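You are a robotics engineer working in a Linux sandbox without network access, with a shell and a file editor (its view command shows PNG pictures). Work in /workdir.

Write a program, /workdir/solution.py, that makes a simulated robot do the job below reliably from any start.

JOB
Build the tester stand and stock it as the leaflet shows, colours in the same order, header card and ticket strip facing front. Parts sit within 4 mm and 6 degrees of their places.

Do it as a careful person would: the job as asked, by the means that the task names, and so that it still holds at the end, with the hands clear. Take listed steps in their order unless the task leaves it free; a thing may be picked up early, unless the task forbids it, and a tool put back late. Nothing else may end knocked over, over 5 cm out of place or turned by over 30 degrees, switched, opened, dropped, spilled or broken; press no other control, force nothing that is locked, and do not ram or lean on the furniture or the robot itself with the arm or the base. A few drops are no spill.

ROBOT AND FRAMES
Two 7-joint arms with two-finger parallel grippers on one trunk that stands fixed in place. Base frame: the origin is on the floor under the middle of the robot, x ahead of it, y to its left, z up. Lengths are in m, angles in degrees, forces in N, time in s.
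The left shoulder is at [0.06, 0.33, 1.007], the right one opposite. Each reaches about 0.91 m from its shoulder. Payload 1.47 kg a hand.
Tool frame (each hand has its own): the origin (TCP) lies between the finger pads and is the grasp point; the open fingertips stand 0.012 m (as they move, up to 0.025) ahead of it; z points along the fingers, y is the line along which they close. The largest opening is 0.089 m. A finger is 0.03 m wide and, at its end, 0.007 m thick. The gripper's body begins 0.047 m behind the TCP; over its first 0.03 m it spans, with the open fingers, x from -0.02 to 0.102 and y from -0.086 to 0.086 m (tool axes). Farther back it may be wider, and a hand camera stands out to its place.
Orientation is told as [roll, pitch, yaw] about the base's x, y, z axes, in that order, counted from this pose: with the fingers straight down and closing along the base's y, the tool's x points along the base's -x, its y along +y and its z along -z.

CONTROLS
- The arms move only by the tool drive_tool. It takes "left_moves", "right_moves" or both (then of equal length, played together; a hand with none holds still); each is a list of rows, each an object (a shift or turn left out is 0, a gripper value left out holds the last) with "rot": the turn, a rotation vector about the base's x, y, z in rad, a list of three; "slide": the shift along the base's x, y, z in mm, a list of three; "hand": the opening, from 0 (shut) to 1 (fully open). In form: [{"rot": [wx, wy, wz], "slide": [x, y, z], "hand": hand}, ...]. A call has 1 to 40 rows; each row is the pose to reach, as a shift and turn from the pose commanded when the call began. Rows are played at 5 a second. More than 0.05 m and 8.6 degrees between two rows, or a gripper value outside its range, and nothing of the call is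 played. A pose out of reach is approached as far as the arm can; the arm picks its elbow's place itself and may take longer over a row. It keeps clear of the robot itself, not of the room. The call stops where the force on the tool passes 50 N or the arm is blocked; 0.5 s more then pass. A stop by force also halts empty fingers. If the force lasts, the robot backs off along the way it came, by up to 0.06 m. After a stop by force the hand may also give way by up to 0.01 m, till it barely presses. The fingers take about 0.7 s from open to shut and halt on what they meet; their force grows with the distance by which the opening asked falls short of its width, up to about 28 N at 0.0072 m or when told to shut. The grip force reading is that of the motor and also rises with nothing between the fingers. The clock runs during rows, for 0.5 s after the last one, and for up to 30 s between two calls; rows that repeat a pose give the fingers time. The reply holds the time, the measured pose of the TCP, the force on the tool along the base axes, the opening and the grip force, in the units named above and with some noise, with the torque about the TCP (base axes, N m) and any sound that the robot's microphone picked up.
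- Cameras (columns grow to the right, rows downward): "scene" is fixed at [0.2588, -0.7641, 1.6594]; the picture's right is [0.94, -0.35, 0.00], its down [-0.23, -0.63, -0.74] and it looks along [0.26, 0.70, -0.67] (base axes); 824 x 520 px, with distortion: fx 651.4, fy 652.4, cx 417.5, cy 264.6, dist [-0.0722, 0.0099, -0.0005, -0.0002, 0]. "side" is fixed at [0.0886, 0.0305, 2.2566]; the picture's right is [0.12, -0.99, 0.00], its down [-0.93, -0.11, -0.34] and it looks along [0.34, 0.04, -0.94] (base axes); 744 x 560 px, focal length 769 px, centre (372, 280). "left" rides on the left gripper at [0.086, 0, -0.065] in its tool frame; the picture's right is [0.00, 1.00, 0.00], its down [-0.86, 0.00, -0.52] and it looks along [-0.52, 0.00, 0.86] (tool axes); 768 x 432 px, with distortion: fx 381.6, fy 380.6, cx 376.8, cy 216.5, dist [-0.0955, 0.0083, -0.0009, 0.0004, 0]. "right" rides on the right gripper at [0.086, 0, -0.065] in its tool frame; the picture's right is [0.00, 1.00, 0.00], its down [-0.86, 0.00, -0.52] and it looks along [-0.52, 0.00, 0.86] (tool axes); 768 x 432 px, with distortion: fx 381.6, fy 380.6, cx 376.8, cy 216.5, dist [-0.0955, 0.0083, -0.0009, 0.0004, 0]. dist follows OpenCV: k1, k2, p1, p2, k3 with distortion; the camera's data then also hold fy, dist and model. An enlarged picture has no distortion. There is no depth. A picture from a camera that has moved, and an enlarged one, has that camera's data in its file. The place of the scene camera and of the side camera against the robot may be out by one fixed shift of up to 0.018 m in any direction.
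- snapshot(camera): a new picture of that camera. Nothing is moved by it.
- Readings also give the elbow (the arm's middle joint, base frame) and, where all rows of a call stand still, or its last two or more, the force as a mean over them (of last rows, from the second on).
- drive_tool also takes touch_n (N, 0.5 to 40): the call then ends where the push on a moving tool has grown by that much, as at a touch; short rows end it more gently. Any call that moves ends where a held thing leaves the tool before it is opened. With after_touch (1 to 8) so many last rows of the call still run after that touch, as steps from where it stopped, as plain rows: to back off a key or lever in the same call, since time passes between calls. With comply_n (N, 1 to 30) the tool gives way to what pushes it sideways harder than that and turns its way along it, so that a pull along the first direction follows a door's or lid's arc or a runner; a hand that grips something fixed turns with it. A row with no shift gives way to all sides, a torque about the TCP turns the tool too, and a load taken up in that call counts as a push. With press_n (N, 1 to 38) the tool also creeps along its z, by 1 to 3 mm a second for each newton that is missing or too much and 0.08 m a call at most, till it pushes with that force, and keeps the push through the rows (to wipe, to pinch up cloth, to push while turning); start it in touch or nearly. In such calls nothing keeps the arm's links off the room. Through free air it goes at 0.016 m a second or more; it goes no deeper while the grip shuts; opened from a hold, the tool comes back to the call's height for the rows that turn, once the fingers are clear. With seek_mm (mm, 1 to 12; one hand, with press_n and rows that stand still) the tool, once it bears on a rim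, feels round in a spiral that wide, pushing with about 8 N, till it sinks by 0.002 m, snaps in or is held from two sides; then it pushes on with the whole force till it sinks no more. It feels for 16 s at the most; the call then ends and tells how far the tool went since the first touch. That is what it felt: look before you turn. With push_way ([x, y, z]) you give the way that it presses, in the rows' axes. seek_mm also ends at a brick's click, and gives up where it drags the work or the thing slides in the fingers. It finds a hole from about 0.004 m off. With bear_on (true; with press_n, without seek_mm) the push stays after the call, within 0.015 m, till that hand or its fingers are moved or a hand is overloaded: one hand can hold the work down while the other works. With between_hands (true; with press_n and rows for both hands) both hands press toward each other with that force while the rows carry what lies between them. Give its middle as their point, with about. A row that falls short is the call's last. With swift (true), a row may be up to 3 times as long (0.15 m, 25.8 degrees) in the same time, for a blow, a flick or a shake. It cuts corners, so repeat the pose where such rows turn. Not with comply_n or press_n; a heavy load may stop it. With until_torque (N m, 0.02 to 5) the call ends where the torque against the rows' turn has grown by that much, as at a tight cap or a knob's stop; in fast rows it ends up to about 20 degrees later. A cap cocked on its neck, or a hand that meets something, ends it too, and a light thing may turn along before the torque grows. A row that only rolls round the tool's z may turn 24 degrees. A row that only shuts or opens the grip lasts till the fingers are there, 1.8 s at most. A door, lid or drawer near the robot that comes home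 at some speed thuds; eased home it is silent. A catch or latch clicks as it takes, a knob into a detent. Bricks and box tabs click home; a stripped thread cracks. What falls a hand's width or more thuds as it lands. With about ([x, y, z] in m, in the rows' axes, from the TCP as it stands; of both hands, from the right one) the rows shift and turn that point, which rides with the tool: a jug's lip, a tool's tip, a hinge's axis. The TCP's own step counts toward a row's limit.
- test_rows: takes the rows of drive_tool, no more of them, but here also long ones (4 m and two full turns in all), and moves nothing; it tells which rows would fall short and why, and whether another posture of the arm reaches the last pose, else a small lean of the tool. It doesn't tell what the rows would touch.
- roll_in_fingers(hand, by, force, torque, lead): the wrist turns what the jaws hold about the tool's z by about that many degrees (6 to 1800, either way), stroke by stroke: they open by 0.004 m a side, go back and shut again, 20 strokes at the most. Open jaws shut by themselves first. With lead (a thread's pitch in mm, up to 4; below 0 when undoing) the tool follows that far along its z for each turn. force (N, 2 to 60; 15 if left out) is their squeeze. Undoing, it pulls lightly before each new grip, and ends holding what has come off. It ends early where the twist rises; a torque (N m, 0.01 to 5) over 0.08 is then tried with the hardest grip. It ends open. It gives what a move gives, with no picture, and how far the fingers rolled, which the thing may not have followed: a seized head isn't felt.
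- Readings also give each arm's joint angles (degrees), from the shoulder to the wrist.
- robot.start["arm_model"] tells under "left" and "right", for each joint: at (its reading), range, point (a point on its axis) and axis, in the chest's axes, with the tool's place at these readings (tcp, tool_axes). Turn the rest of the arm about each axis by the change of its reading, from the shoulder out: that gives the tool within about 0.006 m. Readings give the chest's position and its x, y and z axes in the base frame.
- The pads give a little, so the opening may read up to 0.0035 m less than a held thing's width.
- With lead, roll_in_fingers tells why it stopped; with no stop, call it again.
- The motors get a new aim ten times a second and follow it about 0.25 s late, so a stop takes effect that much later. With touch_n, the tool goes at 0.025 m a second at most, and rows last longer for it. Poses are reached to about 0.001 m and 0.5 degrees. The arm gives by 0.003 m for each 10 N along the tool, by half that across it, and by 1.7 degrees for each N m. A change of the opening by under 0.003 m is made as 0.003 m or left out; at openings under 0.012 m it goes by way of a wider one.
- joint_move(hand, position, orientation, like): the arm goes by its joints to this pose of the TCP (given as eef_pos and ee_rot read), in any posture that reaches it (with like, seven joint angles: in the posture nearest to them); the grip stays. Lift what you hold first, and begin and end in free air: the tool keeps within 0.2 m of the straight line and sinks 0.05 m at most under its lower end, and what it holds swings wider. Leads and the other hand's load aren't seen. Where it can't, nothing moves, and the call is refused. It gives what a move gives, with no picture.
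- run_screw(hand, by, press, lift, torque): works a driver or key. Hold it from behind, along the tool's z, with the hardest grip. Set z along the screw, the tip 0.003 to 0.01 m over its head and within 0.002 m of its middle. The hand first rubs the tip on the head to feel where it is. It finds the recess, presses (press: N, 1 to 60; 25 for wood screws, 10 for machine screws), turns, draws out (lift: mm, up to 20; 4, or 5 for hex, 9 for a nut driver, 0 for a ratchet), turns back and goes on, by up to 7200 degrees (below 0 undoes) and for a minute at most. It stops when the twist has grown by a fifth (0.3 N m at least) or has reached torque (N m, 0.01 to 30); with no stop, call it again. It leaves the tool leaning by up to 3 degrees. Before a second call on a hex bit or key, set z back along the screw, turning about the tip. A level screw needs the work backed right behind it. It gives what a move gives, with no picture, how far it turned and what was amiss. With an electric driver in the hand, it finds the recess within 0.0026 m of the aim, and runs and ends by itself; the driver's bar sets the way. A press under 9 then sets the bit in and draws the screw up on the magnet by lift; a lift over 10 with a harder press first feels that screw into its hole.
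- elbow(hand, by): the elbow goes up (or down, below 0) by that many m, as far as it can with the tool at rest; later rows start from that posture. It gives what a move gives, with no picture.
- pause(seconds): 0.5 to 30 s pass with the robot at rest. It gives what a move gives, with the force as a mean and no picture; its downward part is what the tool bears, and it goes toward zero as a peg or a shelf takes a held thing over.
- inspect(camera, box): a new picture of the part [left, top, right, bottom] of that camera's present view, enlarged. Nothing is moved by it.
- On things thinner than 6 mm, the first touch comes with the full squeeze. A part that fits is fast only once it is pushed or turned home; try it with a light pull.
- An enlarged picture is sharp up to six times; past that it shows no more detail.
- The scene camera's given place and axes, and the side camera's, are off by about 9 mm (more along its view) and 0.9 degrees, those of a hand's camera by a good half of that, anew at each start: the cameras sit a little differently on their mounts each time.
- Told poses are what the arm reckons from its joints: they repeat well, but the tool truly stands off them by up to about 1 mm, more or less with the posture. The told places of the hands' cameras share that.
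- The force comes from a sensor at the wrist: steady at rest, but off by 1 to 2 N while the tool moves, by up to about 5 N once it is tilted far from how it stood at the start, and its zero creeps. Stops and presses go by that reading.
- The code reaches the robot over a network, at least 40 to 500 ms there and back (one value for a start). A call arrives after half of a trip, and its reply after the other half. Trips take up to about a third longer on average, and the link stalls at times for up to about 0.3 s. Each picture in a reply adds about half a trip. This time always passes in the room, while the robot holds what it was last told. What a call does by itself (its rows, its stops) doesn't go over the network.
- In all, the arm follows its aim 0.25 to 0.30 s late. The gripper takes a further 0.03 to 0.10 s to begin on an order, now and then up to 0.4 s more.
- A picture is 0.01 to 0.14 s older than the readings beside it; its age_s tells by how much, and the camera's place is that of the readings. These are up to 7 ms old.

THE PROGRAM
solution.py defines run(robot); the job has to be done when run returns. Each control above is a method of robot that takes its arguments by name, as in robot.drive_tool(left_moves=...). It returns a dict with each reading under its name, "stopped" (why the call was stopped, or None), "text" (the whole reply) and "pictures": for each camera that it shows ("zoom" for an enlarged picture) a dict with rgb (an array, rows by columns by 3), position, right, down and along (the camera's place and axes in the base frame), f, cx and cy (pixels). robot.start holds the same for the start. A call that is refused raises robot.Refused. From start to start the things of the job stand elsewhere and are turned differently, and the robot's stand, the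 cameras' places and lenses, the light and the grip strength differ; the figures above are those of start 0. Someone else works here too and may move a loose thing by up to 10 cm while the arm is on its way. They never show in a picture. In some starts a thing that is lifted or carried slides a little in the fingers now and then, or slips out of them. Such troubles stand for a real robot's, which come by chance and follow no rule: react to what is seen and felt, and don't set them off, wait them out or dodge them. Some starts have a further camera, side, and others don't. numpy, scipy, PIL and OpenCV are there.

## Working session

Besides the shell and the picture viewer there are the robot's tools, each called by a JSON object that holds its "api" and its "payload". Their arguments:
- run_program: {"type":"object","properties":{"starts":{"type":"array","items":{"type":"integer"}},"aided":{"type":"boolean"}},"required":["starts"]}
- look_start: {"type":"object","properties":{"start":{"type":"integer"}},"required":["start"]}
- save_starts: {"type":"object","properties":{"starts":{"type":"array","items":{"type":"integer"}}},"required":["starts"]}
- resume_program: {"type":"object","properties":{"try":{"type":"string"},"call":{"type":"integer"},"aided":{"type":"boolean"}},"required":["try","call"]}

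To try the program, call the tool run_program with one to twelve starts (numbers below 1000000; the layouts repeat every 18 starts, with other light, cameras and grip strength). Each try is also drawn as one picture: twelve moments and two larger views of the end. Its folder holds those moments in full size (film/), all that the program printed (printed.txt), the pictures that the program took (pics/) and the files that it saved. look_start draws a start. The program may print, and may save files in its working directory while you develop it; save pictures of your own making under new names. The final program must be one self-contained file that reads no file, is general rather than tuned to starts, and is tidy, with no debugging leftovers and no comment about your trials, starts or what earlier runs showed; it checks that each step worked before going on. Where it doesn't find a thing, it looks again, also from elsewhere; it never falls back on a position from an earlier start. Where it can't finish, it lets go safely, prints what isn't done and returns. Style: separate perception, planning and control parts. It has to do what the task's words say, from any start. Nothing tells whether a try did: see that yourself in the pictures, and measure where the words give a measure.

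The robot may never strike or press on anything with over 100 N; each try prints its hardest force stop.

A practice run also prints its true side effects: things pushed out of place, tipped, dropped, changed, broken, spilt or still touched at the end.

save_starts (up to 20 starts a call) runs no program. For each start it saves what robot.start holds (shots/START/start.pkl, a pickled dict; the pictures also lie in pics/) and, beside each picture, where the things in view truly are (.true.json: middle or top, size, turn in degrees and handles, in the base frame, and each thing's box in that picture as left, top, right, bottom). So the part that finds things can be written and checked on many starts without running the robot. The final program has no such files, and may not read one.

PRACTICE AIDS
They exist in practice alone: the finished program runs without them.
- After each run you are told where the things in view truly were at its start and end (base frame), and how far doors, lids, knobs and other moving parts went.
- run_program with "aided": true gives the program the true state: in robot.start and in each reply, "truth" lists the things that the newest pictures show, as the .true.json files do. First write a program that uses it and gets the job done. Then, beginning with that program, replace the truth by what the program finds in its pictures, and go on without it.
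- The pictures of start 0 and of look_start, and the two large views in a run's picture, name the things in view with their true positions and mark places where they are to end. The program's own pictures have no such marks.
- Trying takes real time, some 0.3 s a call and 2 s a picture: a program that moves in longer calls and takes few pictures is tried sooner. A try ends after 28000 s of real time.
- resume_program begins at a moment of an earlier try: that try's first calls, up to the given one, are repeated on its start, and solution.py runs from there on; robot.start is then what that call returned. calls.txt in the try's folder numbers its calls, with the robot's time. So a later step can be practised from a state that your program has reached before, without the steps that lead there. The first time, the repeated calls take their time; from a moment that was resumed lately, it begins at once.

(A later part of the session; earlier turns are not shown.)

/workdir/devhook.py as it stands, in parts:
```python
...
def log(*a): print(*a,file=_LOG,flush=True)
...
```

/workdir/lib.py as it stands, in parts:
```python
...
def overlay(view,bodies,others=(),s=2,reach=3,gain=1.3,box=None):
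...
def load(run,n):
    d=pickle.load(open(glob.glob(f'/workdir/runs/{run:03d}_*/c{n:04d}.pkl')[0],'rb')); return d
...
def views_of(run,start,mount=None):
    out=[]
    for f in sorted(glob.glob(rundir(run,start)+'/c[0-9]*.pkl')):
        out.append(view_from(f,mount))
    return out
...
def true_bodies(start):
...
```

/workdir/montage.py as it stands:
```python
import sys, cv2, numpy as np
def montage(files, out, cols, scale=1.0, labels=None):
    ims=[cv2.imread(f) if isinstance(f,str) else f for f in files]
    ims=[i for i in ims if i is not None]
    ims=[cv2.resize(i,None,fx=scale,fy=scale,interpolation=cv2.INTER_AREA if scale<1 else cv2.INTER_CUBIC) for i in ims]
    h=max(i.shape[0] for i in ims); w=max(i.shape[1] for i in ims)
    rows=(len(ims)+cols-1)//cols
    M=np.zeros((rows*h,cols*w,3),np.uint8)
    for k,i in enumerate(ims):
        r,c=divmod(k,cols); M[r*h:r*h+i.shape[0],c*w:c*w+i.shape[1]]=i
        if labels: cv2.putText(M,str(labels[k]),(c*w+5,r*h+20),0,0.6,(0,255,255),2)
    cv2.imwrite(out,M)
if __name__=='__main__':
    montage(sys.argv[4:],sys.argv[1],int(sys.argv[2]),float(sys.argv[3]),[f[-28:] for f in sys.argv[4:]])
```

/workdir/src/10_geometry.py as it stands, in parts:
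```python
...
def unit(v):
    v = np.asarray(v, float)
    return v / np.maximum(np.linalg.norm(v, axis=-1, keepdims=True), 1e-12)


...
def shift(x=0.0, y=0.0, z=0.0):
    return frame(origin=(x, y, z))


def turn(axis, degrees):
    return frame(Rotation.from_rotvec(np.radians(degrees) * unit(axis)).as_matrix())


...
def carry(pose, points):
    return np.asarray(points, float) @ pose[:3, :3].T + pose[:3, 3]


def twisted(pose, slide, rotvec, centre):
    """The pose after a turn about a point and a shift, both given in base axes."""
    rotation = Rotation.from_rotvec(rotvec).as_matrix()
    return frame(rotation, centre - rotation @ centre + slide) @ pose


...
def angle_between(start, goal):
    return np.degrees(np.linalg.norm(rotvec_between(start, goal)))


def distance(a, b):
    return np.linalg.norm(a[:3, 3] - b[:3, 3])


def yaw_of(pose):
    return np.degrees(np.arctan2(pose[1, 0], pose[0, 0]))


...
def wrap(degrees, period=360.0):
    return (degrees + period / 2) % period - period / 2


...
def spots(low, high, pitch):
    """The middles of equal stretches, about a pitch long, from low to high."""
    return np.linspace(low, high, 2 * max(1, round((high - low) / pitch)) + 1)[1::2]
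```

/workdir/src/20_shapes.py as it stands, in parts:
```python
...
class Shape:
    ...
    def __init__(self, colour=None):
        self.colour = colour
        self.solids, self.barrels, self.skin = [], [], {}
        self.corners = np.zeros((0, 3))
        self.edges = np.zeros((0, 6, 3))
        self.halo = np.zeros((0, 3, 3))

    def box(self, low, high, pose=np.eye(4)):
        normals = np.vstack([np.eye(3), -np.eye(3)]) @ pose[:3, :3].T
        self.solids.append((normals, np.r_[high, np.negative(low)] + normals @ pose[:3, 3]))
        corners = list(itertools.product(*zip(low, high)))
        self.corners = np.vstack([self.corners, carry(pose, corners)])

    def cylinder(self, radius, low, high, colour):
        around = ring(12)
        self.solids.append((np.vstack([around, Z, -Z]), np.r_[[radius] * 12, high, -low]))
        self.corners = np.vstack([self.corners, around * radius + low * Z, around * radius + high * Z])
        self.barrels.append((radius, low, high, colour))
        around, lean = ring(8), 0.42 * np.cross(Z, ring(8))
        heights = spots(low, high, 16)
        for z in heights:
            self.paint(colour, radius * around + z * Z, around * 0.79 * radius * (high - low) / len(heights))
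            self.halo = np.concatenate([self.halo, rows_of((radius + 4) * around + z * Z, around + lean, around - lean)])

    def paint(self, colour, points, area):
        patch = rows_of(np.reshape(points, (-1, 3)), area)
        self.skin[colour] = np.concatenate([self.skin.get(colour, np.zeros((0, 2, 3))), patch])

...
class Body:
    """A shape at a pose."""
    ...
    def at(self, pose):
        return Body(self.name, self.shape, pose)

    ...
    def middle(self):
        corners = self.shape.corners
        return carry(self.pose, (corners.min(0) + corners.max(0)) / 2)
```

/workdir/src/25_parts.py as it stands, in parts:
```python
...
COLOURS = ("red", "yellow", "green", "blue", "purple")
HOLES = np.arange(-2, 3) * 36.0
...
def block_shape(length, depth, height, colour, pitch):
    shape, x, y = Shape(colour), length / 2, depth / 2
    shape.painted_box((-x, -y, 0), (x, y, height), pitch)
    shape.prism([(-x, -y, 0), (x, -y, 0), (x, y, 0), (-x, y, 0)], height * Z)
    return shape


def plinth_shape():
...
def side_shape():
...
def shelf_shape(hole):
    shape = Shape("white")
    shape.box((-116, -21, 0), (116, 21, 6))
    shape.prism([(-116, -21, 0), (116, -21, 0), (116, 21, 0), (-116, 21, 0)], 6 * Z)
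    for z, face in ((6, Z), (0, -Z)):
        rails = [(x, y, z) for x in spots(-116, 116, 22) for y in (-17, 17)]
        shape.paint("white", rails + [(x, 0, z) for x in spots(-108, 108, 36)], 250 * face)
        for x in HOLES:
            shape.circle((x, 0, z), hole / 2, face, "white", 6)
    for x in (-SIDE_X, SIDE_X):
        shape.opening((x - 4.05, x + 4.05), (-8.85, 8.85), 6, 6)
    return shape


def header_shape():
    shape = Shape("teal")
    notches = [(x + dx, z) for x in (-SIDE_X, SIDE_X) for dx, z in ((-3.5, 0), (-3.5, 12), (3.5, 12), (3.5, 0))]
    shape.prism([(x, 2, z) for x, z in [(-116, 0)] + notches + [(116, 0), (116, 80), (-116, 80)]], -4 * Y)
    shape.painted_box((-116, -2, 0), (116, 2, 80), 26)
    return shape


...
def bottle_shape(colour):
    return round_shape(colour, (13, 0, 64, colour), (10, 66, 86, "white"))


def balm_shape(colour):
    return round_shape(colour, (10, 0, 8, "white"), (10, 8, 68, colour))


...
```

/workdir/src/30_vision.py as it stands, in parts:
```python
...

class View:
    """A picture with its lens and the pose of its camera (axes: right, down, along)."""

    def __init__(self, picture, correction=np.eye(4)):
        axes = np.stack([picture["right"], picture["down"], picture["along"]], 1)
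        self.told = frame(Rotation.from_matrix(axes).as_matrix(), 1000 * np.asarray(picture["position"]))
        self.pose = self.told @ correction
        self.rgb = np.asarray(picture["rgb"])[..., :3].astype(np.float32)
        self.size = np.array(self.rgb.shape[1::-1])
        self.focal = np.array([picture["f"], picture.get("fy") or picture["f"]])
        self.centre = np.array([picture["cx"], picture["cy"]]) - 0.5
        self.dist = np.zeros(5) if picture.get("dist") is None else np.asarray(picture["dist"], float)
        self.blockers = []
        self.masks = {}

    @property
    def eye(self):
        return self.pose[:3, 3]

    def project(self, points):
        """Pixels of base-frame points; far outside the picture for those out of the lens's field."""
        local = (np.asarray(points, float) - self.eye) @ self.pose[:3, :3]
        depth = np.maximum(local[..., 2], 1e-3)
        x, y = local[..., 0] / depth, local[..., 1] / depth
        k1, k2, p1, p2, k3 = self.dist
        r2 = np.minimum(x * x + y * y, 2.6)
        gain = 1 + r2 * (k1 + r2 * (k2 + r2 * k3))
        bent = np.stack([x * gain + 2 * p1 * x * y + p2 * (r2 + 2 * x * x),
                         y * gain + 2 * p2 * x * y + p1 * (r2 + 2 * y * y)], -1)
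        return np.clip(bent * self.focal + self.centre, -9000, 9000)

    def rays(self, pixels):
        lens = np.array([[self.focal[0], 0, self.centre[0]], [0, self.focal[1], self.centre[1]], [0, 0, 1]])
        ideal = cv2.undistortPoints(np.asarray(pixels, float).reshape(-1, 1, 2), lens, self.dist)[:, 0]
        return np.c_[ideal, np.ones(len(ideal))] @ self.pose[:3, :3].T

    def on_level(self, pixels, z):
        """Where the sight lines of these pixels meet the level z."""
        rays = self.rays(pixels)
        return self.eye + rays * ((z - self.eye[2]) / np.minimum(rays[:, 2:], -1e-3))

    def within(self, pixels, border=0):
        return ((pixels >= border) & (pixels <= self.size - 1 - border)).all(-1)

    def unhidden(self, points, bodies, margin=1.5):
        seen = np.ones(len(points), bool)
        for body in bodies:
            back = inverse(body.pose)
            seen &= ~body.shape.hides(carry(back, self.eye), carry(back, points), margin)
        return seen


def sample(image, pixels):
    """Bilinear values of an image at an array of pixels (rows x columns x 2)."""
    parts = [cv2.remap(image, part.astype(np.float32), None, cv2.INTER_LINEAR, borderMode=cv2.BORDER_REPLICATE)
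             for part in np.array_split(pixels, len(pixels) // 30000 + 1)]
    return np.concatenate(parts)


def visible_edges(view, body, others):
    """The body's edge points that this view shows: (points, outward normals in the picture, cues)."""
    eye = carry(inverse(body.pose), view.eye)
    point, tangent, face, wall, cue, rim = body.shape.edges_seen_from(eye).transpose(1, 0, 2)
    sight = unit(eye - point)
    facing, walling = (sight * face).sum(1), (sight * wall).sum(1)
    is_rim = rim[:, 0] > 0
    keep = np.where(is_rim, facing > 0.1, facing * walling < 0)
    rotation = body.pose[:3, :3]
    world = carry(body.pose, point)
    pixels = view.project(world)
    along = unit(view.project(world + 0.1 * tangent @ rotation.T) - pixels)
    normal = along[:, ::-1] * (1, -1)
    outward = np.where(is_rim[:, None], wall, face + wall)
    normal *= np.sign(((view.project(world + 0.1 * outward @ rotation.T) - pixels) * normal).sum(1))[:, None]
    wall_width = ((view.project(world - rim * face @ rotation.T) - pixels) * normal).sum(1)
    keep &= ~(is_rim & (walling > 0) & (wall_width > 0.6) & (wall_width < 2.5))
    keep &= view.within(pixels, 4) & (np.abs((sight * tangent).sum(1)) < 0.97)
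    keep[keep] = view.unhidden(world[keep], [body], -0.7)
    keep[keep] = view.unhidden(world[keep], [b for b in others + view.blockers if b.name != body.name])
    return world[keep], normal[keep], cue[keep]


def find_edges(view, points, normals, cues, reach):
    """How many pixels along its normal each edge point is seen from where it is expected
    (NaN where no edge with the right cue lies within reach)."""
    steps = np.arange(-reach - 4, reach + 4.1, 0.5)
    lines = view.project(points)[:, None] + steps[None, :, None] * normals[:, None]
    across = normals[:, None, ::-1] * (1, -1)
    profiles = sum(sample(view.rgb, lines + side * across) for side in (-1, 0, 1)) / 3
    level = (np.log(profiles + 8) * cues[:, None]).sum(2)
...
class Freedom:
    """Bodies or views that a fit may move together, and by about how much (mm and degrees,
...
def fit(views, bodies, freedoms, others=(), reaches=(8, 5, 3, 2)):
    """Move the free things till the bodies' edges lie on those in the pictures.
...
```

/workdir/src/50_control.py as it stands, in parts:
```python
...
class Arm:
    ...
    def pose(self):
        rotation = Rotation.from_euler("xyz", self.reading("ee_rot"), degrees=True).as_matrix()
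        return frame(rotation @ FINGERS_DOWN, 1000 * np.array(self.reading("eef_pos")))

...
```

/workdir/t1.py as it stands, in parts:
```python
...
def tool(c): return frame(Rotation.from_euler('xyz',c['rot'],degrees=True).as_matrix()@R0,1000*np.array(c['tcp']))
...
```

View /workdir/view/m1.png

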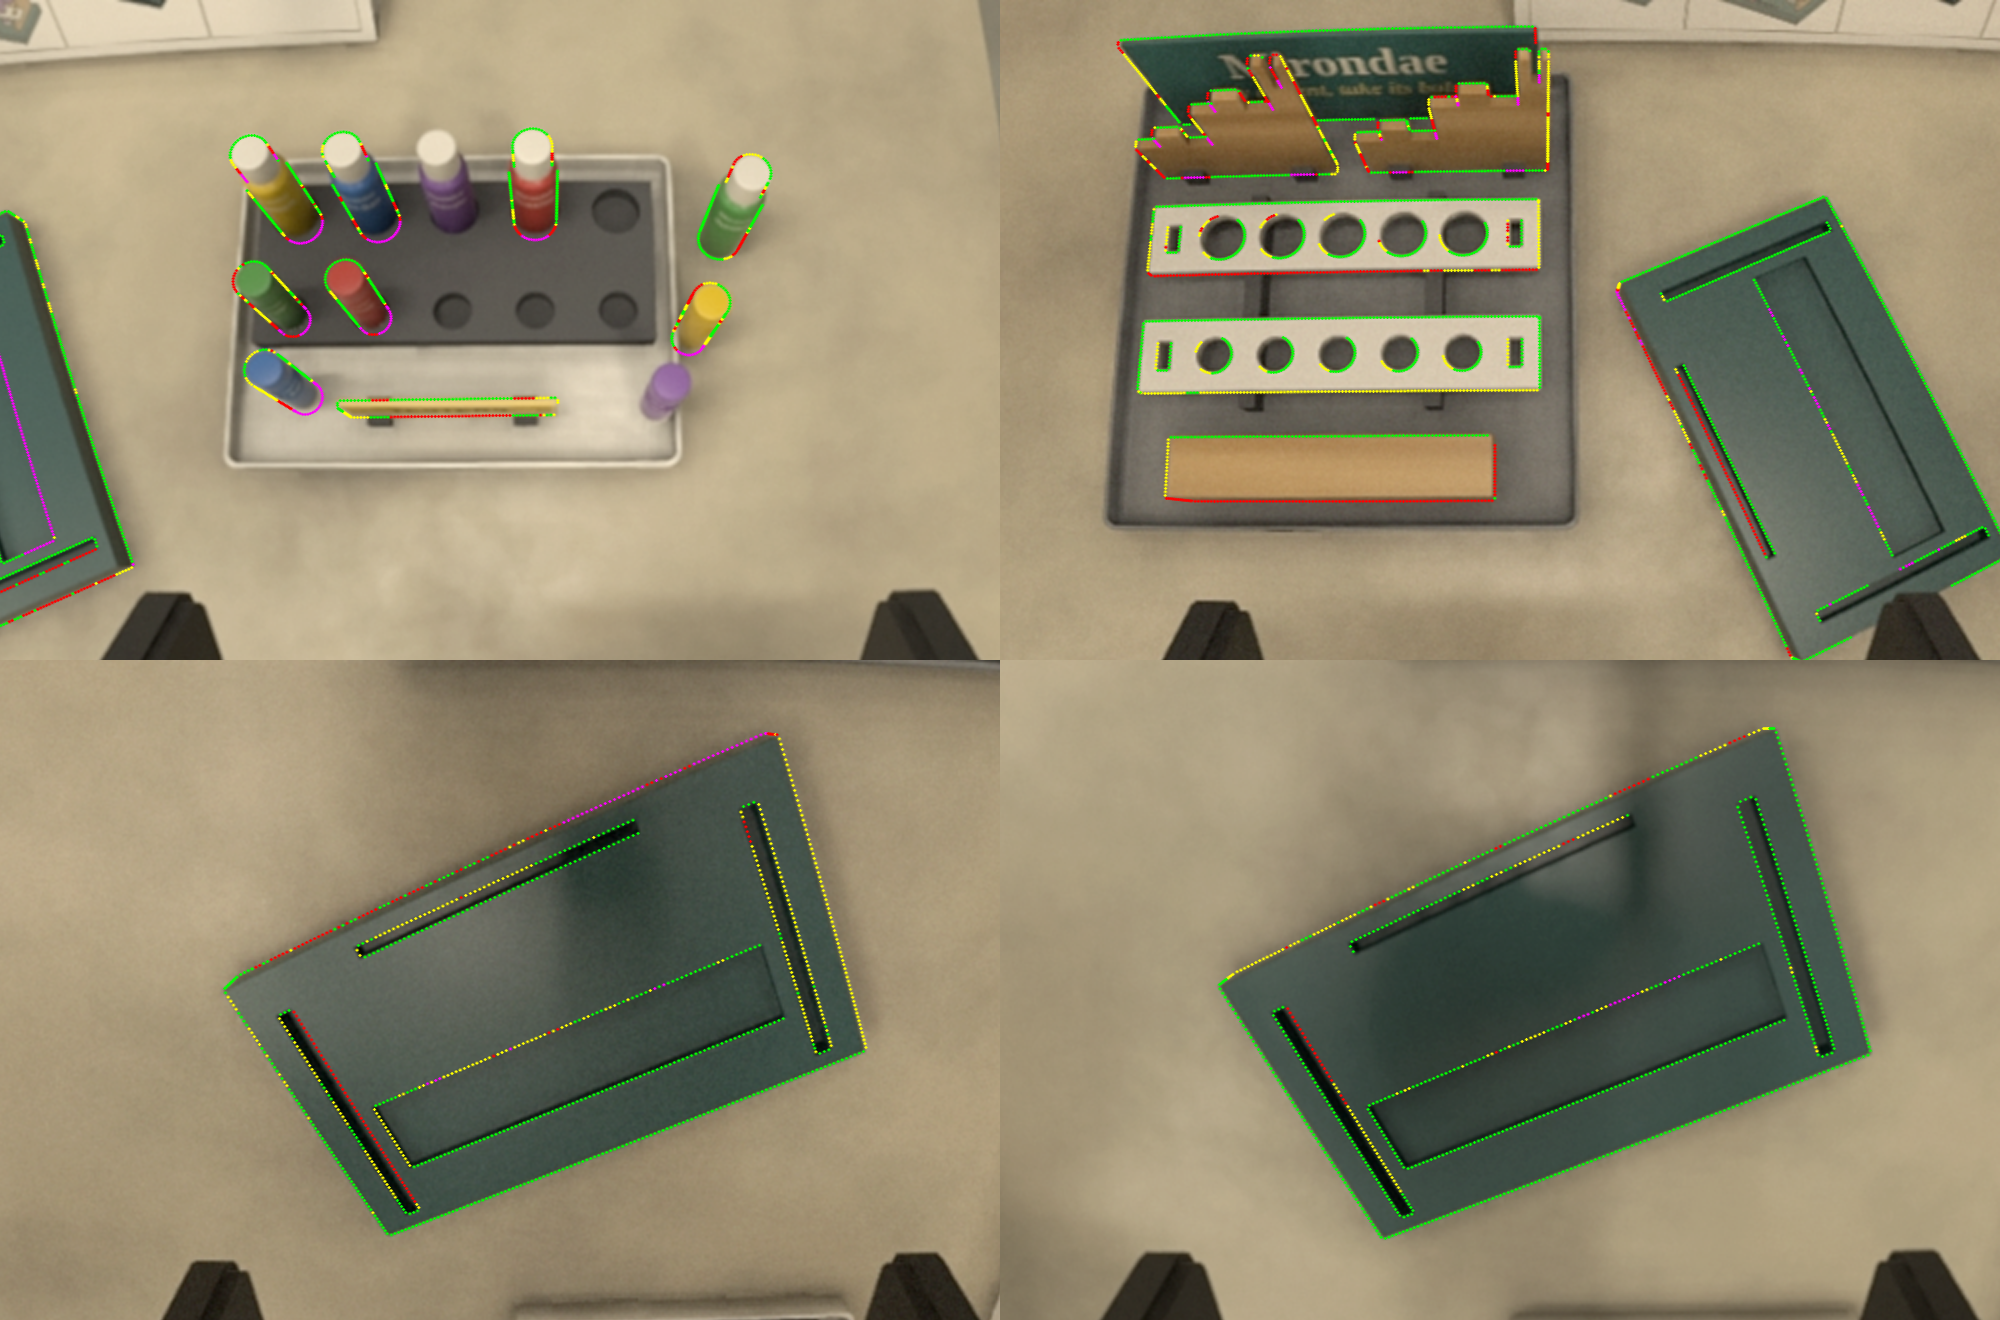

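```bash
cd /workdir && python3 - <<'E'
s=open('src/30_vision.py').read()
s=s.replace('''    def __init__(self, picture, correction=np.eye(4)):''','''    def __init__(self, picture, correction=np.eye(4), white=None):''')
s=s.replace('''        self.blockers = []
        self.masks = {}
''','''        self.white = white_of(self.rgb) if white is None else white
        self.blockers = []
        self._masks = {}
''')
s=s.replace('''        return seen


def sample(''','''        return seen

    def mask(self, colour):
        """How surely each pixel shows this colour (0 to 1)."""
        if not self._masks:
            level = np.log(cv2.GaussianBlur(self.rgb, (0, 0), 0.7) / self.white.astype(np.float32) + 0.02)
            red, blue = level[..., 0] - level[..., 1], level[..., 2] - level[..., 1]
            self._tones = np.degrees(np.arctan2(blue, red)), np.hypot(red, blue), np.exp(level.mean(2))
        if colour not in self._masks:
            hue, chroma, light = self._tones
            if colour == "white":
                found = ramp(chroma, 0.10, 0.05) * ramp(light, 0.5, 0.8)
            else:
                middle, width, faint, clear = HUES[colour]
                found = ramp(np.abs(wrap(hue - middle)), 1.5 * width, width) * ramp(chroma, faint, clear)
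                found *= ramp(light, 0.06, 0.11)
            self._masks[colour] = found.astype(np.float32)
        return self._masks[colour]

    def clear_of(self, bodies):
        """1 at the pixels that show neither a hand nor one of these bodies."""
        step = 4
        pixels = np.stack(np.meshgrid(*(np.arange(0, n, step) + (step - 1) / 2 for n in self.size)), -1)
        far = self.eye + 2000 * self.rays(pixels)
        clear = self.unhidden(far, self.blockers, 2.0).reshape(pixels.shape[:2]).astype(np.float32)
        clear = np.ascontiguousarray(np.kron(clear, np.ones((step, step), np.float32))[:self.size[1], :self.size[0]])
        for body in bodies:
            self.strike_out(clear, body)
        return clear

    def strike_out(self, image, body):
        for corners in body.shape.corner_sets:
            points = carry(body.pose, corners)
            if ((points - self.eye) @ self.pose[:3, 2]).min() > 15:
                cv2.fillConvexPoly(image, cv2.convexHull(np.int32(np.round(self.project(points)))), 0)


def white_of(rgb):
    """The colour of white things in a picture that shows some."""
    pixels = rgb[::3, ::3].reshape(-1, 3)
    light = pixels.sum(1)
    return np.median(pixels[light >= np.percentile(light, 99.3)], 0)


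def ramp(values, none, full):
    return np.clip((values - none) / (full - none), 0, 1)


def sample(''')
s=s.replace('''class View:''','''# In the plane of log(R/G) and log(B/G): hue and its width in degrees, faintest and clear chroma.
HUES = {
    "teal": (178, 22, 0.05, 0.16), "wood": (-60, 8, 0.2, 0.34), "gold": (-79, 7, 0.35, 0.55),
    "red": (-7, 14, 0.2, 0.45), "yellow": (-82, 7, 0.45, 0.8), "green": (-131, 14, 0.2, 0.45),
    "blue": (132, 16, 0.18, 0.38), "purple": (62, 16, 0.18, 0.38),
}


class View:''',1)
open('src/30_vision.py','w').write(s)
s=open('src/20_shapes.py').read()
s=s.replace('''        self.solids, self.barrels, self.skin = [], [], {}
        self.corners = np.zeros((0, 3))
''','''        self.solids, self.corner_sets, self.barrels, self.skin = [], [], [], {}
''')
s=s.replace('''        corners = list(itertools.product(*zip(low, high)))
        self.corners = np.vstack([self.corners, carry(pose, corners)])
''','''        self.corner_sets.append(carry(pose, list(itertools.product(*zip(low, high)))))
''')
s=s.replace('''        self.corners = np.vstack([self.corners, around * radius + low * Z, around * radius + high * Z])
''','''        self.corner_sets.append(np.vstack([around * radius + low * Z, around * radius + high * Z]))
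''')
s=s.replace('''    def box(self, low''','''    @property
    def corners(self):
        return np.vstack(self.corner_sets)

    @property
    def middle(self):
        return (self.corners.min(0) + self.corners.max(0)) / 2

    def box(self, low''')
s=s.replace('''        corners = self.shape.corners
        return carry(self.pose, (corners.min(0) + corners.max(0)) / 2)
''','''        return carry(self.pose, self.shape.middle)
''')
open('src/20_shapes.py','w').write(s)
E
cat > src/35_search.py <<'E'
# ======================================================================================
# Perception: finding parts by their colours
# ======================================================================================

class Search:
    """Looks for shapes in some views, leaving out what is known already."""

    def __init__(self, views, known=()):
        self.views = list(views)
        self.clear = {view: view.clear_of(known) for view in self.views}
        self.random = np.random.default_rng(1)

    def explain(self, body):
        for view in self.views:
            view.strike_out(self.clear[view], body)

    def _lookup(self, view, colour, poses, points):
        """At each of the points under each of the poses: whether it is in plain view, and has the colour."""
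        pixels = view.project(points @ poses[:, :3, :3].transpose(0, 2, 1) + poses[:, None, :3, 3])
        spot = np.clip(np.rint(pixels).astype(int), 0, view.size - 1)
        column, row = spot[..., 0], spot[..., 1]
        return self.clear[view][row, column] * view.within(pixels), view.mask(colour)[row, column]

    def likeness(self, shape, poses, views=None):
        """How well the shape's colours fill its outline, and end there, at each of these poses (up to 1)."""
        total, coverage = 0.0, 0.0
        for view in views or self.views:
            eye = np.einsum("nji,nj->ni", poses[:, :3, :3], view.eye - poses[:, :3, 3])
            sight = unit(eye - shape.middle)
            hits, seen, area = 0.0, 1e-6, 1e-6
            for colour, skin in shape.skin.items():
                facing = np.maximum(sight @ skin[:, 1].T, 0)
                clear, found = self._lookup(view, colour, poses, skin[:, 0])
                hits, seen, area = hits + (facing * clear * found).sum(1), seen + (facing * clear).sum(1), area + facing.sum(1)
            clear, found = self._lookup(view, shape.colour, poses, shape.halo[:, 0])
            outline = clear * ((sight @ shape.halo[:, 1].T) * (sight @ shape.halo[:, 2].T) < 0)
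            spill = (outline * found).sum(1) / (outline.sum(1) + 1)
            total, coverage = total + (hits / seen - 0.8 * spill) * seen / area, coverage + seen / area
        return total / (coverage + 0.25)

    def _guesses(self, view, shape, stances, levels, count):
        """Poses that put some point of the shape on some pixel of its colour."""
        rows, columns = np.nonzero(view.mask(shape.colour) * self.clear[view] > 0.6)
        if len(rows) < 12:
            return np.zeros((0, 4, 4))
        pick = self.random.integers(len(rows), size=count)
        poses = np.array(stances)[self.random.integers(len(stances), size=count)]
        poses = Rotation_poses(self.random.uniform(0, 360, count)) @ poses
        poses[:, 2, 3] += self.random.uniform(*levels, count)
        skin = shape.skin[shape.colour][:, 0]
        points = np.einsum("nij,nj->ni", poses[:, :3, :3], skin[self.random.integers(len(skin), size=count)]) + poses[:, :3, 3]
        poses[:, :3, 3] += view.on_level(np.c_[columns[pick], rows[pick]], points[:, 2:]) - points
        return poses

    def best(self, shape, stances, levels, area, tries=1200):
        """The likeliest pose and its likeness. Stances are ways of resting on z = 0, levels the
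        lowest and highest surface it may rest on, and area the least and greatest x, y of its middle."""
        leaders = []
        for view in self.views:
            poses = self._guesses(view, shape, stances, levels, tries)
            middles = poses[:, :2, :3] @ shape.middle + poses[:, :2, 3]
            poses = poses[((middles > area[0]) & (middles < area[1])).all(1)]
            leaders.append(poses[np.argsort(-self.likeness(shape, poses, [view]))[:40]])
        poses = np.concatenate(leaders)
        if not len(poses):
            return None, 0.0
        size = np.ptp(shape.corners, axis=0).max()
        for spread, keep, brood in ((1.0, 40, 8), (0.7, 24, 10), (0.5, 12, 14), (0.3, 6, 20), (0.2, 3, 30), (0.1, 1, 50)):
            poses = self._distinct(shape, poses, keep)
            young = np.repeat(poses, brood, 0)
            middles = young[:, :3, :3] @ shape.middle + young[:, :3, 3]
            steps = self.random.normal(0, spread, (len(young), 4)) * (4 + size / 30, 4 + size / 30, 2, 10)
            rest = young[:, 2, 3] + (young[:, 2, :3] @ shape.corners.T).min(1)
            steps[:, 2] = np.clip(rest + steps[:, 2], *levels) - rest
            young[:, :3, 3] -= middles
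            young = Rotation_poses(steps[:, 3]) @ young
            young[:, :3, 3] += middles + steps[:, :3]
            poses = np.concatenate([poses, young])
        scores = self.likeness(shape, poses)
        return poses[scores.argmax()], scores.max()

    def _distinct(self, shape, poses, count):
        """The best few poses that are not nearly the same."""
        poses = poses[np.argsort(-self.likeness(shape, poses))]
        marks = (shape.corners[[0, -1]] @ poses[:, :3, :3].transpose(0, 2, 1) + poses[:, None, :3, 3]).reshape(-1, 6)
        chosen = [0]
        for k in range(1, len(poses)):
            if len(chosen) < count and np.abs(marks[chosen] - marks[k]).max(1).min() > 6:
                chosen.append(k)
        return poses[chosen]


def Rotation_poses(yaws):
    poses = np.tile(np.eye(4), (len(yaws), 1, 1))
    poses[:, :3, :3] = Rotation.from_rotvec(np.radians(yaws)[:, None] * Z).as_matrix()
    return poses


E
cat > t8.py <<'E'
from lib import *
import time
AREA=np.array([(280,-650),(860,700)])
for st in map(int,sys.argv[1:]):
    V=views_of(13,st); B=true_bodies(st)
    for s in('left','right'):
        vs=[v for v in V if v.side==s]; w=white_of(np.concatenate([v.rgb for v in vs[:2]]))
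        for v in vs: v.white=w
    t0=time.time()
    over=[v for v in V if v.tool[2,3]>1070]
    S=Search(over); pose,sc=S.best(plinth_shape(),[np.eye(4)],(725,755),AREA)
    cands=[]
    for flip in(0,180):
        pl=Body('plinth',plinth_shape(),pose@turn(Z,flip)); r=[]
        for v in over: b=pl.at(pl.pose); r.append(fit([v],[b],[Freedom([b],6,(0,0,4))],reaches=(10,6,3,2))['plinth'][0])
        cands.append((np.mean(r),flip,pl))
    print(st,'plinth',round(sc,2),[round(c[0],2) for c in cands],'%.1fs'%(time.time()-t0)); pl=max(cands,key=lambda c:c[0])[2]
    fr=[Freedom([v for v in V if v.side==s],6,1) for s in('left','right')]
    r=fit(V,[pl],fr+[Freedom([pl],10,(0,0,4))],reaches=(24,16,10,6,4,2)); tp=[b for b in B if b.name=='plinth'][0]
    print('  ',r,pl.pose[:3,3]-tp.pose[:3,3],'%.1f'%angle_between(pl.pose,tp.pose),'%.1fs'%(time.time()-t0))
    z=pl.pose[2,3]
    S=Search(V,[pl]); found=[pl]
    todo=[('high shelf',shelf_shape(28),22),('low shelf',shelf_shape(21.7),22),('riser',block_shape(180,34,33,'wood',22),5),('side',side_shape(),5),('side',side_shape(),5),('header',header_shape(),5)]
    todo+=[(c+' bottle',bottle_shape(c),7) for c in COLOURS]+[(c+' balm',balm_shape(c),7) for c in COLOURS]+[('strip',block_shape(120,4,32,'gold',14),5)]
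    for name,shape,top in todo:
        t0=time.time(); pose,sc=S.best(shape,[np.eye(4)],(z,z+top),AREA); t1=time.time()
        b=Body(name+'_',shape,pose); r=fit(V,[b],[Freedom([b],3,(.5,.5,4))],found,reaches=(6,4,2))[b.name]
        sc2=S.likeness(shape,b.pose[None])[0]
        S.explain(b); b.name+=str(len(found)); found.append(b)
        c=[t for t in B if t.name.rstrip('0123456789')==name]
        t=min(c,key=lambda t:distance(t.pose,b.pose)) if c else b
        ang=wrap(yaw_of(b.pose)-yaw_of(t.pose),360 if name=='side' else 180) if 'b' not in name else 0
        flag='!!!' if distance(b.pose,t.pose)>3 or abs(ang)>2 else ''
        if flag or len(sys.argv)<3 or sc2<.5: print('   %-14s like %.2f %.2f share %.2f n %4d'%(name,sc,sc2,*r),b.pose[:3,3]-t.pose[:3,3],'%.1f'%ang,'%.1fs %.1fs'%(t1-t0,time.time()-t1),flag)
E
python3 t8.py 35
```

```text
35 plinth 0.88 [np.float64(0.45), np.float64(0.8)] 0.8s
   {'plinth': (0.8523774866569627, 8244)} [ 0.75 -1.73 -0.15] 0.3 1.5s
   high shelf     like 0.69 0.84 share 0.86 n 3368 [ 0.83 -0.75  0.3 ] -0.1 0.4s 0.1s 
   low shelf      like 0.87 0.87 share 0.90 n 2893 [ 0.66 -0.88  0.32] -0.1 0.3s 0.1s 
   riser          like 0.94 0.93 share 0.64 n 1260 [ 0.84  0.03 -1.1 ] -0.2 0.3s 0.1s 
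   side           like 0.82 0.77 share 0.73 n 1241 [ 0.42 -0.58  1.  ] 0.0 0.3s 0.1s 
   side           like 0.79 0.78 share 0.67 n 1208 [ 0.32 -0.43  0.99] -0.2 0.3s 0.1s 
   header         like 0.82 0.75 share 0.92 n  782 [ 0.82 -0.46 -0.08] -0.4 0.3s 0.1s 
   red bottle     like 0.65 0.61 share 0.50 n  532 [ 1.3  -0.72 -0.04] 0.0 0.2s 0.1s 
   yellow bottle  like 0.69 0.59 share 0.60 n  819 [ 0.73 -0.78  0.29] 0.0 0.2s 0.1s 
   green bottle   like 0.83 0.74 share 0.78 n  285 [ 2.15 -2.1  -0.18] 0.0 0.2s 0.1s !!!
   blue bottle    like 0.70 0.55 share 0.57 n  679 [ 0.69 -0.98  0.26] 0.0 0.2s 0.1s 
   purple bottle  like 0.73 0.78 share 0.45 n  576 [0. 0. 0.] 0.0 0.2s 0.1s 
   red balm       like 0.71 0.68 share 0.55 n  700 [ 0.55 -0.92  0.4 ] 0.0 0.2s 0.1s 
   yellow balm    like 0.72 0.66 share 0.66 n  210 [ 1.17 -0.35  0.05] 0.0 0.2s 0.1s 
   green balm     like 0.84 0.82 share 0.63 n  735 [ 0.18 -0.35  0.46] 0.0 0.2s 0.1s 
   blue balm      like 0.74 0.70 share 0.61 n  735 [ 0.61 -1.12  0.08] 0.0 0.2s 0.1s 
   purple balm    like 0.78 0.75 share 0.69 n  194 [0. 0. 0.] 0.0 0.1s 0.1s 
   strip          like 0.59 0.59 share 0.71 n  748 [ 1.64 -1.85 -0.28] 0.5 0.2s 0.1s 
```

```bash
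cd /workdir && python3 t8.py 19 21 22 23 24 25 28 31 34
```

```text
19 plinth 0.88 [np.float64(0.56), np.float64(0.43)] 0.8s
   {'plinth': (0.881838905775076, 7896)} [-0.72  0.18  0.17] 0.4 1.5s
21 plinth 0.88 [np.float64(0.88), np.float64(0.59)] 0.8s
   {'plinth': (0.8786488740617181, 7194)} [ 0.77  0.97 -0.21] 0.5 1.5s
   high shelf     like 0.63 0.62 share 0.14 n 3356 [-37.05  -8.16   1.9 ] -0.3 0.4s 0.2s !!!
   low shelf      like 0.88 0.85 share 0.52 n 2194 [72.9   2.26 -0.95] -0.3 0.3s 0.1s !!!
22 plinth 0.84 [np.float64(0.44), np.float64(0.83)] 0.8s
   {'plinth': (0.7638300603260172, 7791)} [ 0.5  -0.09  0.1 ] 0.3 1.5s
   yellow balm    like 0.50 0.45 share 0.49 n  188 [ 0.33 -0.56  0.15] 0.0 0.2s 0.1s 
   strip          like 0.53 0.50 share 0.62 n  641 [ 0.47 -0.09  0.05] 0.1 0.2s 0.1s 
23 plinth 0.91 [np.float64(0.9), np.float64(0.56)] 0.8s
   {'plinth': (0.869350367602748, 8297)} [-0.88  1.29 -1.55] 0.1 1.6s
   low shelf      like 0.67 0.74 share 0.73 n 2132 [-3.   37.18 -0.36] 0.5 0.3s 0.1s !!!
24 plinth 0.84 [np.float64(0.56), np.float64(0.83)] 0.8s
   {'plinth': (0.8277714932126696, 7072)} [ 0.9   0.23 -0.26] 0.4 1.5s
   low shelf      like 0.70 0.70 share 0.63 n 2176 [ 1.39 36.7   0.22] 0.0 0.3s 0.1s !!!
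25 plinth 0.81 [np.float64(0.44), np.float64(0.85)] 0.8s
   {'plinth': (0.8691772733237108, 7621)} [-0.33 -0.38  0.02] 0.1 1.5s
   high shelf     like 0.67 0.68 share 0.74 n 2707 [ 1.08 35.64 -0.05] -0.1 0.4s 0.1s !!!
28 plinth 0.85 [np.float64(0.79), np.float64(0.6)] 0.8s
   {'plinth': (0.8585403526837431, 7769)} [ 0.95  0.48 -1.09] 0.2 1.5s
31 plinth 0.86 [np.float64(0.68), np.float64(0.9)] 0.7s
   {'plinth': (0.9031919085774334, 7613)} [-0.32 -0.34  0.13] 0.3 1.4s
   strip          like 0.46 0.46 share 0.69 n  743 [ 0.65 -0.74  0.56] 0.2 0.2s 0.1s 
34 plinth 0.89 [np.float64(0.83), np.float64(0.57)] 0.7s
   {'plinth': (0.8341537296478606, 7923)} [0.3  0.55 0.19] 0.3 1.5s
   high shelf     like 0.60 0.58 share 0.57 n 2358 [-72.35   5.43   1.53] -0.2 0.4s 0.1s !!!
   low shelf      like 0.89 0.90 share 0.62 n 2529 [71.85 -0.55  0.78] -0.2 0.3s 0.1s !!!
   red bottle     like 0.54 0.49 share 0.66 n  422 [0.75 0.54 1.37] 0.0 0.2s 0.1s 
   strip          like 0.44 0.43 share 0.66 n  794 [0.48 0.28 0.63] 0.1 0.2s 0.1s 
```

```bash
cd /workdir && python3 - <<'E'
s=open('src/35_search.py').read()
i=s.index('    def best(')
s=s[:i]+'''    def _vary(self, shape, poses, spread, levels):
        """Random neighbours of these poses; a third of them are far along the shape's length."""
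        count, sizes = len(poses), np.ptp(shape.corners, axis=0)
        steps = self.random.normal(0, spread, (count, 4)) * (4 + sizes.max() / 30, 4 + sizes.max() / 30, 2, 10)
        jumps = self.random.normal(0, sizes.max() / 6, (count, 1)) * poses[:, :2, sizes.argmax()]
        steps[::3] *= 0.2
        steps[::3, :2] += jumps[::3]
        rest = poses[:, 2, 3] + (poses[:, 2, :3] @ shape.corners.T).min(1)
        steps[:, 2] = np.clip(rest + steps[:, 2], *levels) - rest
        middles = poses[:, :3, :3] @ shape.middle + poses[:, :3, 3]
        varied = yawed(steps[:, 3]) @ poses
        varied[:, :3, 3] = middles + steps[:, :3] - varied[:, :3, :3] @ shape.middle
        return varied

    def _leaders(self, shape, poses, count, apart):
        """The likeliest few poses that lie some way apart."""
        poses = poses[np.argsort(-self.likeness(shape, poses))]
        long_axis = poses[:, :3, np.ptp(shape.corners, axis=0).argmax()]
        middles = poses[:, :3, :3] @ shape.middle + poses[:, :3, 3]
        chosen = [0]
        for k in range(1, len(poses)):
            differs = np.linalg.norm(middles[chosen] - middles[k], axis=1) + 30 * np.linalg.norm(long_axis[chosen] - long_axis[k], axis=1)
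            if len(chosen) < count and differs.min() > apart:
                chosen.append(k)
        return poses[chosen]

    def candidates(self, shape, stances, levels, area, tries=2000):
        """A few likely poses. Stances are ways of resting on z = 0, levels the lowest and highest
        surface that the shape may rest on, and area the least and greatest x, y of its middle."""
        leaders = []
        for view in self.views:
            poses = self._guesses(view, shape, stances, levels, tries)
            middles = poses[:, :2, :3] @ shape.middle + poses[:, :2, 3]
            poses = poses[((middles > area[0]) & (middles < area[1])).all(1)]
            leaders.append(poses[np.argsort(-self.likeness(shape, poses, [view]))[:50]])
        poses = np.concatenate(leaders)
        if not len(poses):
            return []
        for spread, keep, brood in ((1.0, 50, 9), (0.7, 30, 12), (0.5, 16, 21), (0.3, 10, 30), (0.2, 6, 30), (0.1, 4, 30)):
            poses = self._leaders(shape, poses, keep, 14)
            poses = np.concatenate([poses, self._vary(shape, np.repeat(poses, brood, 0), spread, levels)])
        return list(self._leaders(shape, poses, 3, 14))

    def find(self, part, stances, levels, area):
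        """The part at the pose that best fits colours and edges, and how well (None if nowhere)."""
        best, best_merit = None, 0.0
        for rank, pose in enumerate(self.candidates(part.shape, stances, levels, area)):
            middle = carry(pose, part.shape.middle)
            for angle in (0, np.pi)[:1 if part.shape.barrels else 2]:
                body = part.at(twisted(pose, 0, angle * Z, middle))
                if self.likeness(part.shape, body.pose[None])[0] + 0.5 > best_merit:
                    freedom = Freedom([body], (4, 4, 3), (0.5, 0.5, 4), anchor=shift(*middle))
                    share, _ = fit(self.views, [body], [freedom], self.known, reaches=(7, 4, 2))[body.name]
                    merit = self.likeness(part.shape, body.pose[None])[0] + 0.5 * share
                    if merit > best_merit:
                        best, best_merit = body, merit
        return best, best_merit


def yawed(angles):
    poses = np.tile(np.eye(4), (len(angles), 1, 1))
    poses[:, :3, :3] = Rotation.from_rotvec(np.radians(angles)[:, None] * Z).as_matrix()
    return poses


'''
s=s.replace("Rotation_poses","yawed").replace("        self.views = list(views)\n","        self.views, self.known = list(views), list(known)\n").replace('''    def explain(self, body):
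''','''    def explain(self, body):
        self.known.append(body)
''').replace("for rank, pose in enumerate(self.candidates(part.shape, stances, levels, area)):","for pose in self.candidates(part.shape, stances, levels, area):")
open('src/35_search.py','w').write(s)
s=open('src/25_parts.py').read()
s=s.replace('''        shape.paint("white", rails + [(x, 0, z) for x in spots(-108, 108, 36)], 250 * face)
''','''        webs = [(x + sign * (hole / 2 + 2), 0, z) for x in HOLES for sign in (-1, 1)]
        shape.paint("white", rails + webs, 250 * face)
''')
open('src/25_parts.py','w').write(s)
E
cat > t8.py <<'E'
from lib import *
import time
AREA=np.array([(280,-650),(860,700)])
for st in map(int,sys.argv[1:]):
    V=views_of(13,st); B=true_bodies(st)
    for s in('left','right'):
        vs=[v for v in V if v.side==s]; w=white_of(np.concatenate([v.rgb for v in vs[:2]]))
        for v in vs: v.white=w
    t0=time.time()
    over=[v for v in V if v.tool[2,3]>1070 and v.side=='left']
    pl,m=Search(over).find(Body('plinth',plinth_shape(),None),[np.eye(4)],(725,755),AREA)
    fr=[Freedom([v for v in V if v.side==s],6,1) for s in('left','right')]
    r=fit(V,[pl],fr+[Freedom([pl],10,(0,0,4))],reaches=(24,16,10,6,4,2)); tp=[b for b in B if b.name=='plinth'][0]
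    print(st,'%.2f'%m,r,pl.pose[:3,3]-tp.pose[:3,3],'%.1f'%angle_between(pl.pose,tp.pose),'%.1fs'%(time.time()-t0))
    z=pl.pose[2,3]
    S=Search(V,[pl]); ms=[]
    todo=[('low shelf',shelf_shape(21.7),22),('high shelf',shelf_shape(28),22),('riser',block_shape(180,34,33,'wood',22),5),('side',side_shape(),5),('side',side_shape(),5),('header',header_shape(),5)]
    todo+=[(c+' bottle',bottle_shape(c),7) for c in COLOURS]+[(c+' balm',balm_shape(c),7) for c in COLOURS]+[('strip',block_shape(120,4,32,'gold',14),5)]
    for name,shape,top in todo:
        b,m=S.find(Body(name+str(len(S.known)),shape,None),[np.eye(4)],(z,z+top),AREA); S.explain(b); ms.append(m)
        c=[t for t in B if t.name.rstrip('0123456789')==name]
        t=min(c,key=lambda t:distance(t.pose,b.pose)) if c else b
        ang=wrap(yaw_of(b.pose)-yaw_of(t.pose),360 if name=='side' else 180) if 'b' not in name else 0
        if distance(b.pose,t.pose)>3 or abs(ang)>2: print('   %-14s merit %.2f'%(name,m),b.pose[:3,3]-t.pose[:3,3],'%.1f'%ang,'!!!')
    print('   ',np.array(ms),'%.1fs'%(time.time()-t0))
    # false alarms: what is left
    print('    ghosts',np.array([S.find(Body('g',shape,None),[np.eye(4)],(z,z+top),AREA)[1] for name,shape,top in todo]))
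E
python3 t8.py 19 21 22 23 24 > o1.txt & python3 t8.py 25 28 31 34 35 > o2.txt; wait; cat o1.txt o2.txt
```

```text
19 1.20 {'plinth': (0.8670534813319879, 7928)} [-0.82  0.3   0.46] 0.6 1.4s
   green bottle   merit 1.15 [-0.76  0.34 10.33] 0.0 !!!
    [1.21 1.22 1.29 1.09 1.01 1.19 1.09 0.91 1.15 0.92 0.96 1.   0.85 1.12 1.04 0.92 0.89] 14.2s
    ghosts [0.45 0.14 0.5  0.22 0.26 0.25 0.28 0.26 0.24 0.35 0.24 0.22 0.28 0.26 0.26 0.3  0.44]
21 1.13 {'plinth': (0.8784160624651423, 7172)} [ 0.66  0.98 -0.1 ] 0.6 1.4s
   green bottle   merit 1.11 [ 1.03  0.09 10.11] 0.0 !!!
    [1.34 1.32 1.42 1.12 1.12 1.31 0.88 0.96 1.11 1.01 1.16 1.09 0.83 1.08 1.13 1.14 1.01] 13.0s
    ghosts [0.46 0.19 0.08 0.09 0.11 0.31 0.32 0.37 0.24 0.33 0.22 0.29 0.26 0.27 0.25 0.34 0.35]
22 1.13 {'plinth': (0.7571798188874515, 7730)} [ 0.37 -0.13  0.15] 0.4 1.4s
    [1.28 1.24 1.24 1.05 0.96 1.19 0.72 0.86 0.92 0.88 0.88 1.09 0.67 1.09 1.03 0.96 0.83] 14.0s
    ghosts [0.42 0.39 0.19 0.23 0.23 0.27 0.35 0.4  0.3  0.19 0.17 0.32 0.43 0.25 0.22 0.26 0.38]
23 1.25 {'plinth': (0.8543899795254727, 8303)} [-0.57  1.51 -2.  ] 0.8 1.5s
   red bottle     merit 1.05 [-0.19  0.88  8.11] 0.0 !!!
   yellow bottle  merit 0.93 [-0.26  1.02 -2.97] 0.0 !!!
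   blue bottle    merit 0.90 [-0.05  1.09 -3.11] 0.0 !!!
   red balm       merit 1.15 [-0.29  1.   -2.95] 0.0 !!!
   green balm     merit 1.16 [-1.05  1.34 -3.06] 0.0 !!!
    [1.26 1.23 1.2  1.13 1.06 1.27 1.05 0.93 1.16 0.9  1.07 1.15 0.87 1.16 1.01 1.04 0.89] 12.8s
    ghosts [0.44 0.22 0.12 0.11 0.15 0.16 0.37 0.33 0.34 0.16 0.12 0.23 0.26 0.2  0.19 0.15 0.28]
24 1.15 {'plinth': (0.8387462771238122, 7051)} [ 0.8   0.07 -0.  ] 0.7 1.4s
    [1.21 1.23 1.34 1.09 1.05 1.26 0.91 0.9  0.84 0.93 1.07 0.99 1.08 1.09 1.   0.99 0.92] 14.2s
    ghosts [0.38 0.37 0.32 0.24 0.27 0.2  0.46 0.39 0.24 0.25 0.24 0.28 0.23 0.45 0.27 0.28 0.47]
25 1.06 {'plinth': (0.8500065385118347, 7647)} [-0.46 -0.63  0.47] 0.5 1.4s
   red bottle     merit 1.22 [ 0.11 -0.96  3.1 ] 0.0 !!!
    [1.31 1.32 1.35 1.1  1.11 1.26 1.22 0.89 0.96 0.88 0.94 1.11 0.9  1.08 1.04 1.   0.97] 13.7s
    ghosts [0.45 0.41 0.08 0.23 0.2  0.21 0.38 0.31 0.24 0.28 0.29 0.24 0.41 0.25 0.23 0.31 0.32]
28 1.14 {'plinth': (0.8664185807776209, 7793)} [ 0.95  0.53 -1.12] 0.3 1.4s
   red bottle     merit 1.02 [ 0.76  0.99 10.31] 0.0 !!!
   yellow bottle  merit 1.08 [ 0.33  0.2  10.4 ] 0.0 !!!
    [1.25 1.2  1.27 1.05 1.04 1.16 1.02 1.08 0.96 0.85 0.87 0.96 0.94 1.09 0.93 1.04 0.89] 12.8s
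    ghosts [0.36 0.29 0.48 0.13 0.05 0.29 0.26 0.44 0.3  0.33 0.14 0.21 0.16 0.16 0.28 0.28 0.14]
31 1.19 {'plinth': (0.8911242603550296, 7605)} [-0.23 -0.38 -0.4 ] 0.6 1.4s
    [1.27 1.27 1.34 1.05 1.04 1.21 0.97 0.92 0.95 0.91 1.02 1.01 1.01 1.17 0.99 1.1  0.81] 13.4s
    ghosts [0.44 0.23 0.41 0.09 0.09 0.3  0.26 0.45 0.13 0.23 0.24 0.27 0.25 0.33 0.5  0.31 0.44]
34 1.17 {'plinth': (0.8117827084927315, 7842)} [0.27 0.5  0.03] 0.9 1.5s
    [1.26 1.23 1.33 1.03 0.97 1.18 0.81 0.96 0.9  1.08 1.14 1.07 0.99 1.15 1.01 0.94 0.77] 14.8s
    ghosts [0.44 0.17 0.09 0.13 0.13 0.27 0.27 0.34 0.36 0.35 0.19 0.27 0.26 0.25 0.28 0.29 0.13]
35 1.17 {'plinth': (0.8500242483026188, 8248)} [ 0.75 -1.71 -0.29] 0.4 1.5s
   green bottle   merit 1.16 [ 2.33 -1.95 -0.4 ] 0.0 !!!
    [1.31 1.28 1.26 1.14 1.09 1.2  0.84 0.93 1.16 0.87 1.15 0.96 1.04 1.14 1.01 1.1  0.95] 13.7s
    ghosts [0.31 0.18 0.12 0.37 0.21 0.51 0.34 0.47 0.21 0.3  0.1  0.19 0.16 0.35 0.31 0.12 0.2 ]
```

```bash
cd /workdir && cat > t9.py <<'E'
from lib import *
m={'left':pickle.load(open('mount13L.pkl','rb')),'right':pickle.load(open('mount13R.pkl','rb'))}
V=[v for v in views_of(7,13,m) if v.side=='right'][5:]; B=[b for b in true_bodies(13) if 'b' in b.name or 'strip' in b.name]
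print([(v.n,v.focal[0]) for v in V])
for b in B:
    p=b.pose.copy(); r=fit(V,[b],[Freedom([b],(2,2,.3),(.3,.3,1))],B,reaches=(12,8,5,3)); print(r,b.pose[:3,3]-p[:3,3])
montage([overlay(v,B,s=1,reach=4) for v in V[1:3]+V[4:6]],'view/m1.png',2)
E
python3 t9.py
```

```text
[(25, np.float64(381.6)), (26, np.float64(1082.5)), (27, np.float64(847.7)), (29, np.float64(381.6)), (30, np.float64(938.1)), (31, np.float64(921.4)), (33, np.float64(381.6))]
{'strip': (0.8075396825396826, 504)} [ 1.78 -0.09 -0.32]
{'red bottle': (0.42071881606765327, 473)} [0.29 0.19 0.01]
{'red balm': (0.6142131979695431, 394)} [ 0.4   0.03 -0.1 ]
{'yellow bottle': (0.5065359477124183, 306)} [ 0.1   0.06 -0.01]
{'yellow balm': (0.5402597402597402, 385)} [ 0.5  -0.31 -0.26]
{'green bottle': (0.44567219152854515, 543)} [0.21 0.24 0.23]
{'green balm': (0.5619047619047619, 315)} [ 0.2  -0.15 -0.06]
{'blue bottle': (0.5253012048192771, 415)} [ 0.63  0.27 -0.03]
{'blue balm': (0.5548387096774193, 465)} [ 1.54  0.1  -0.32]
```

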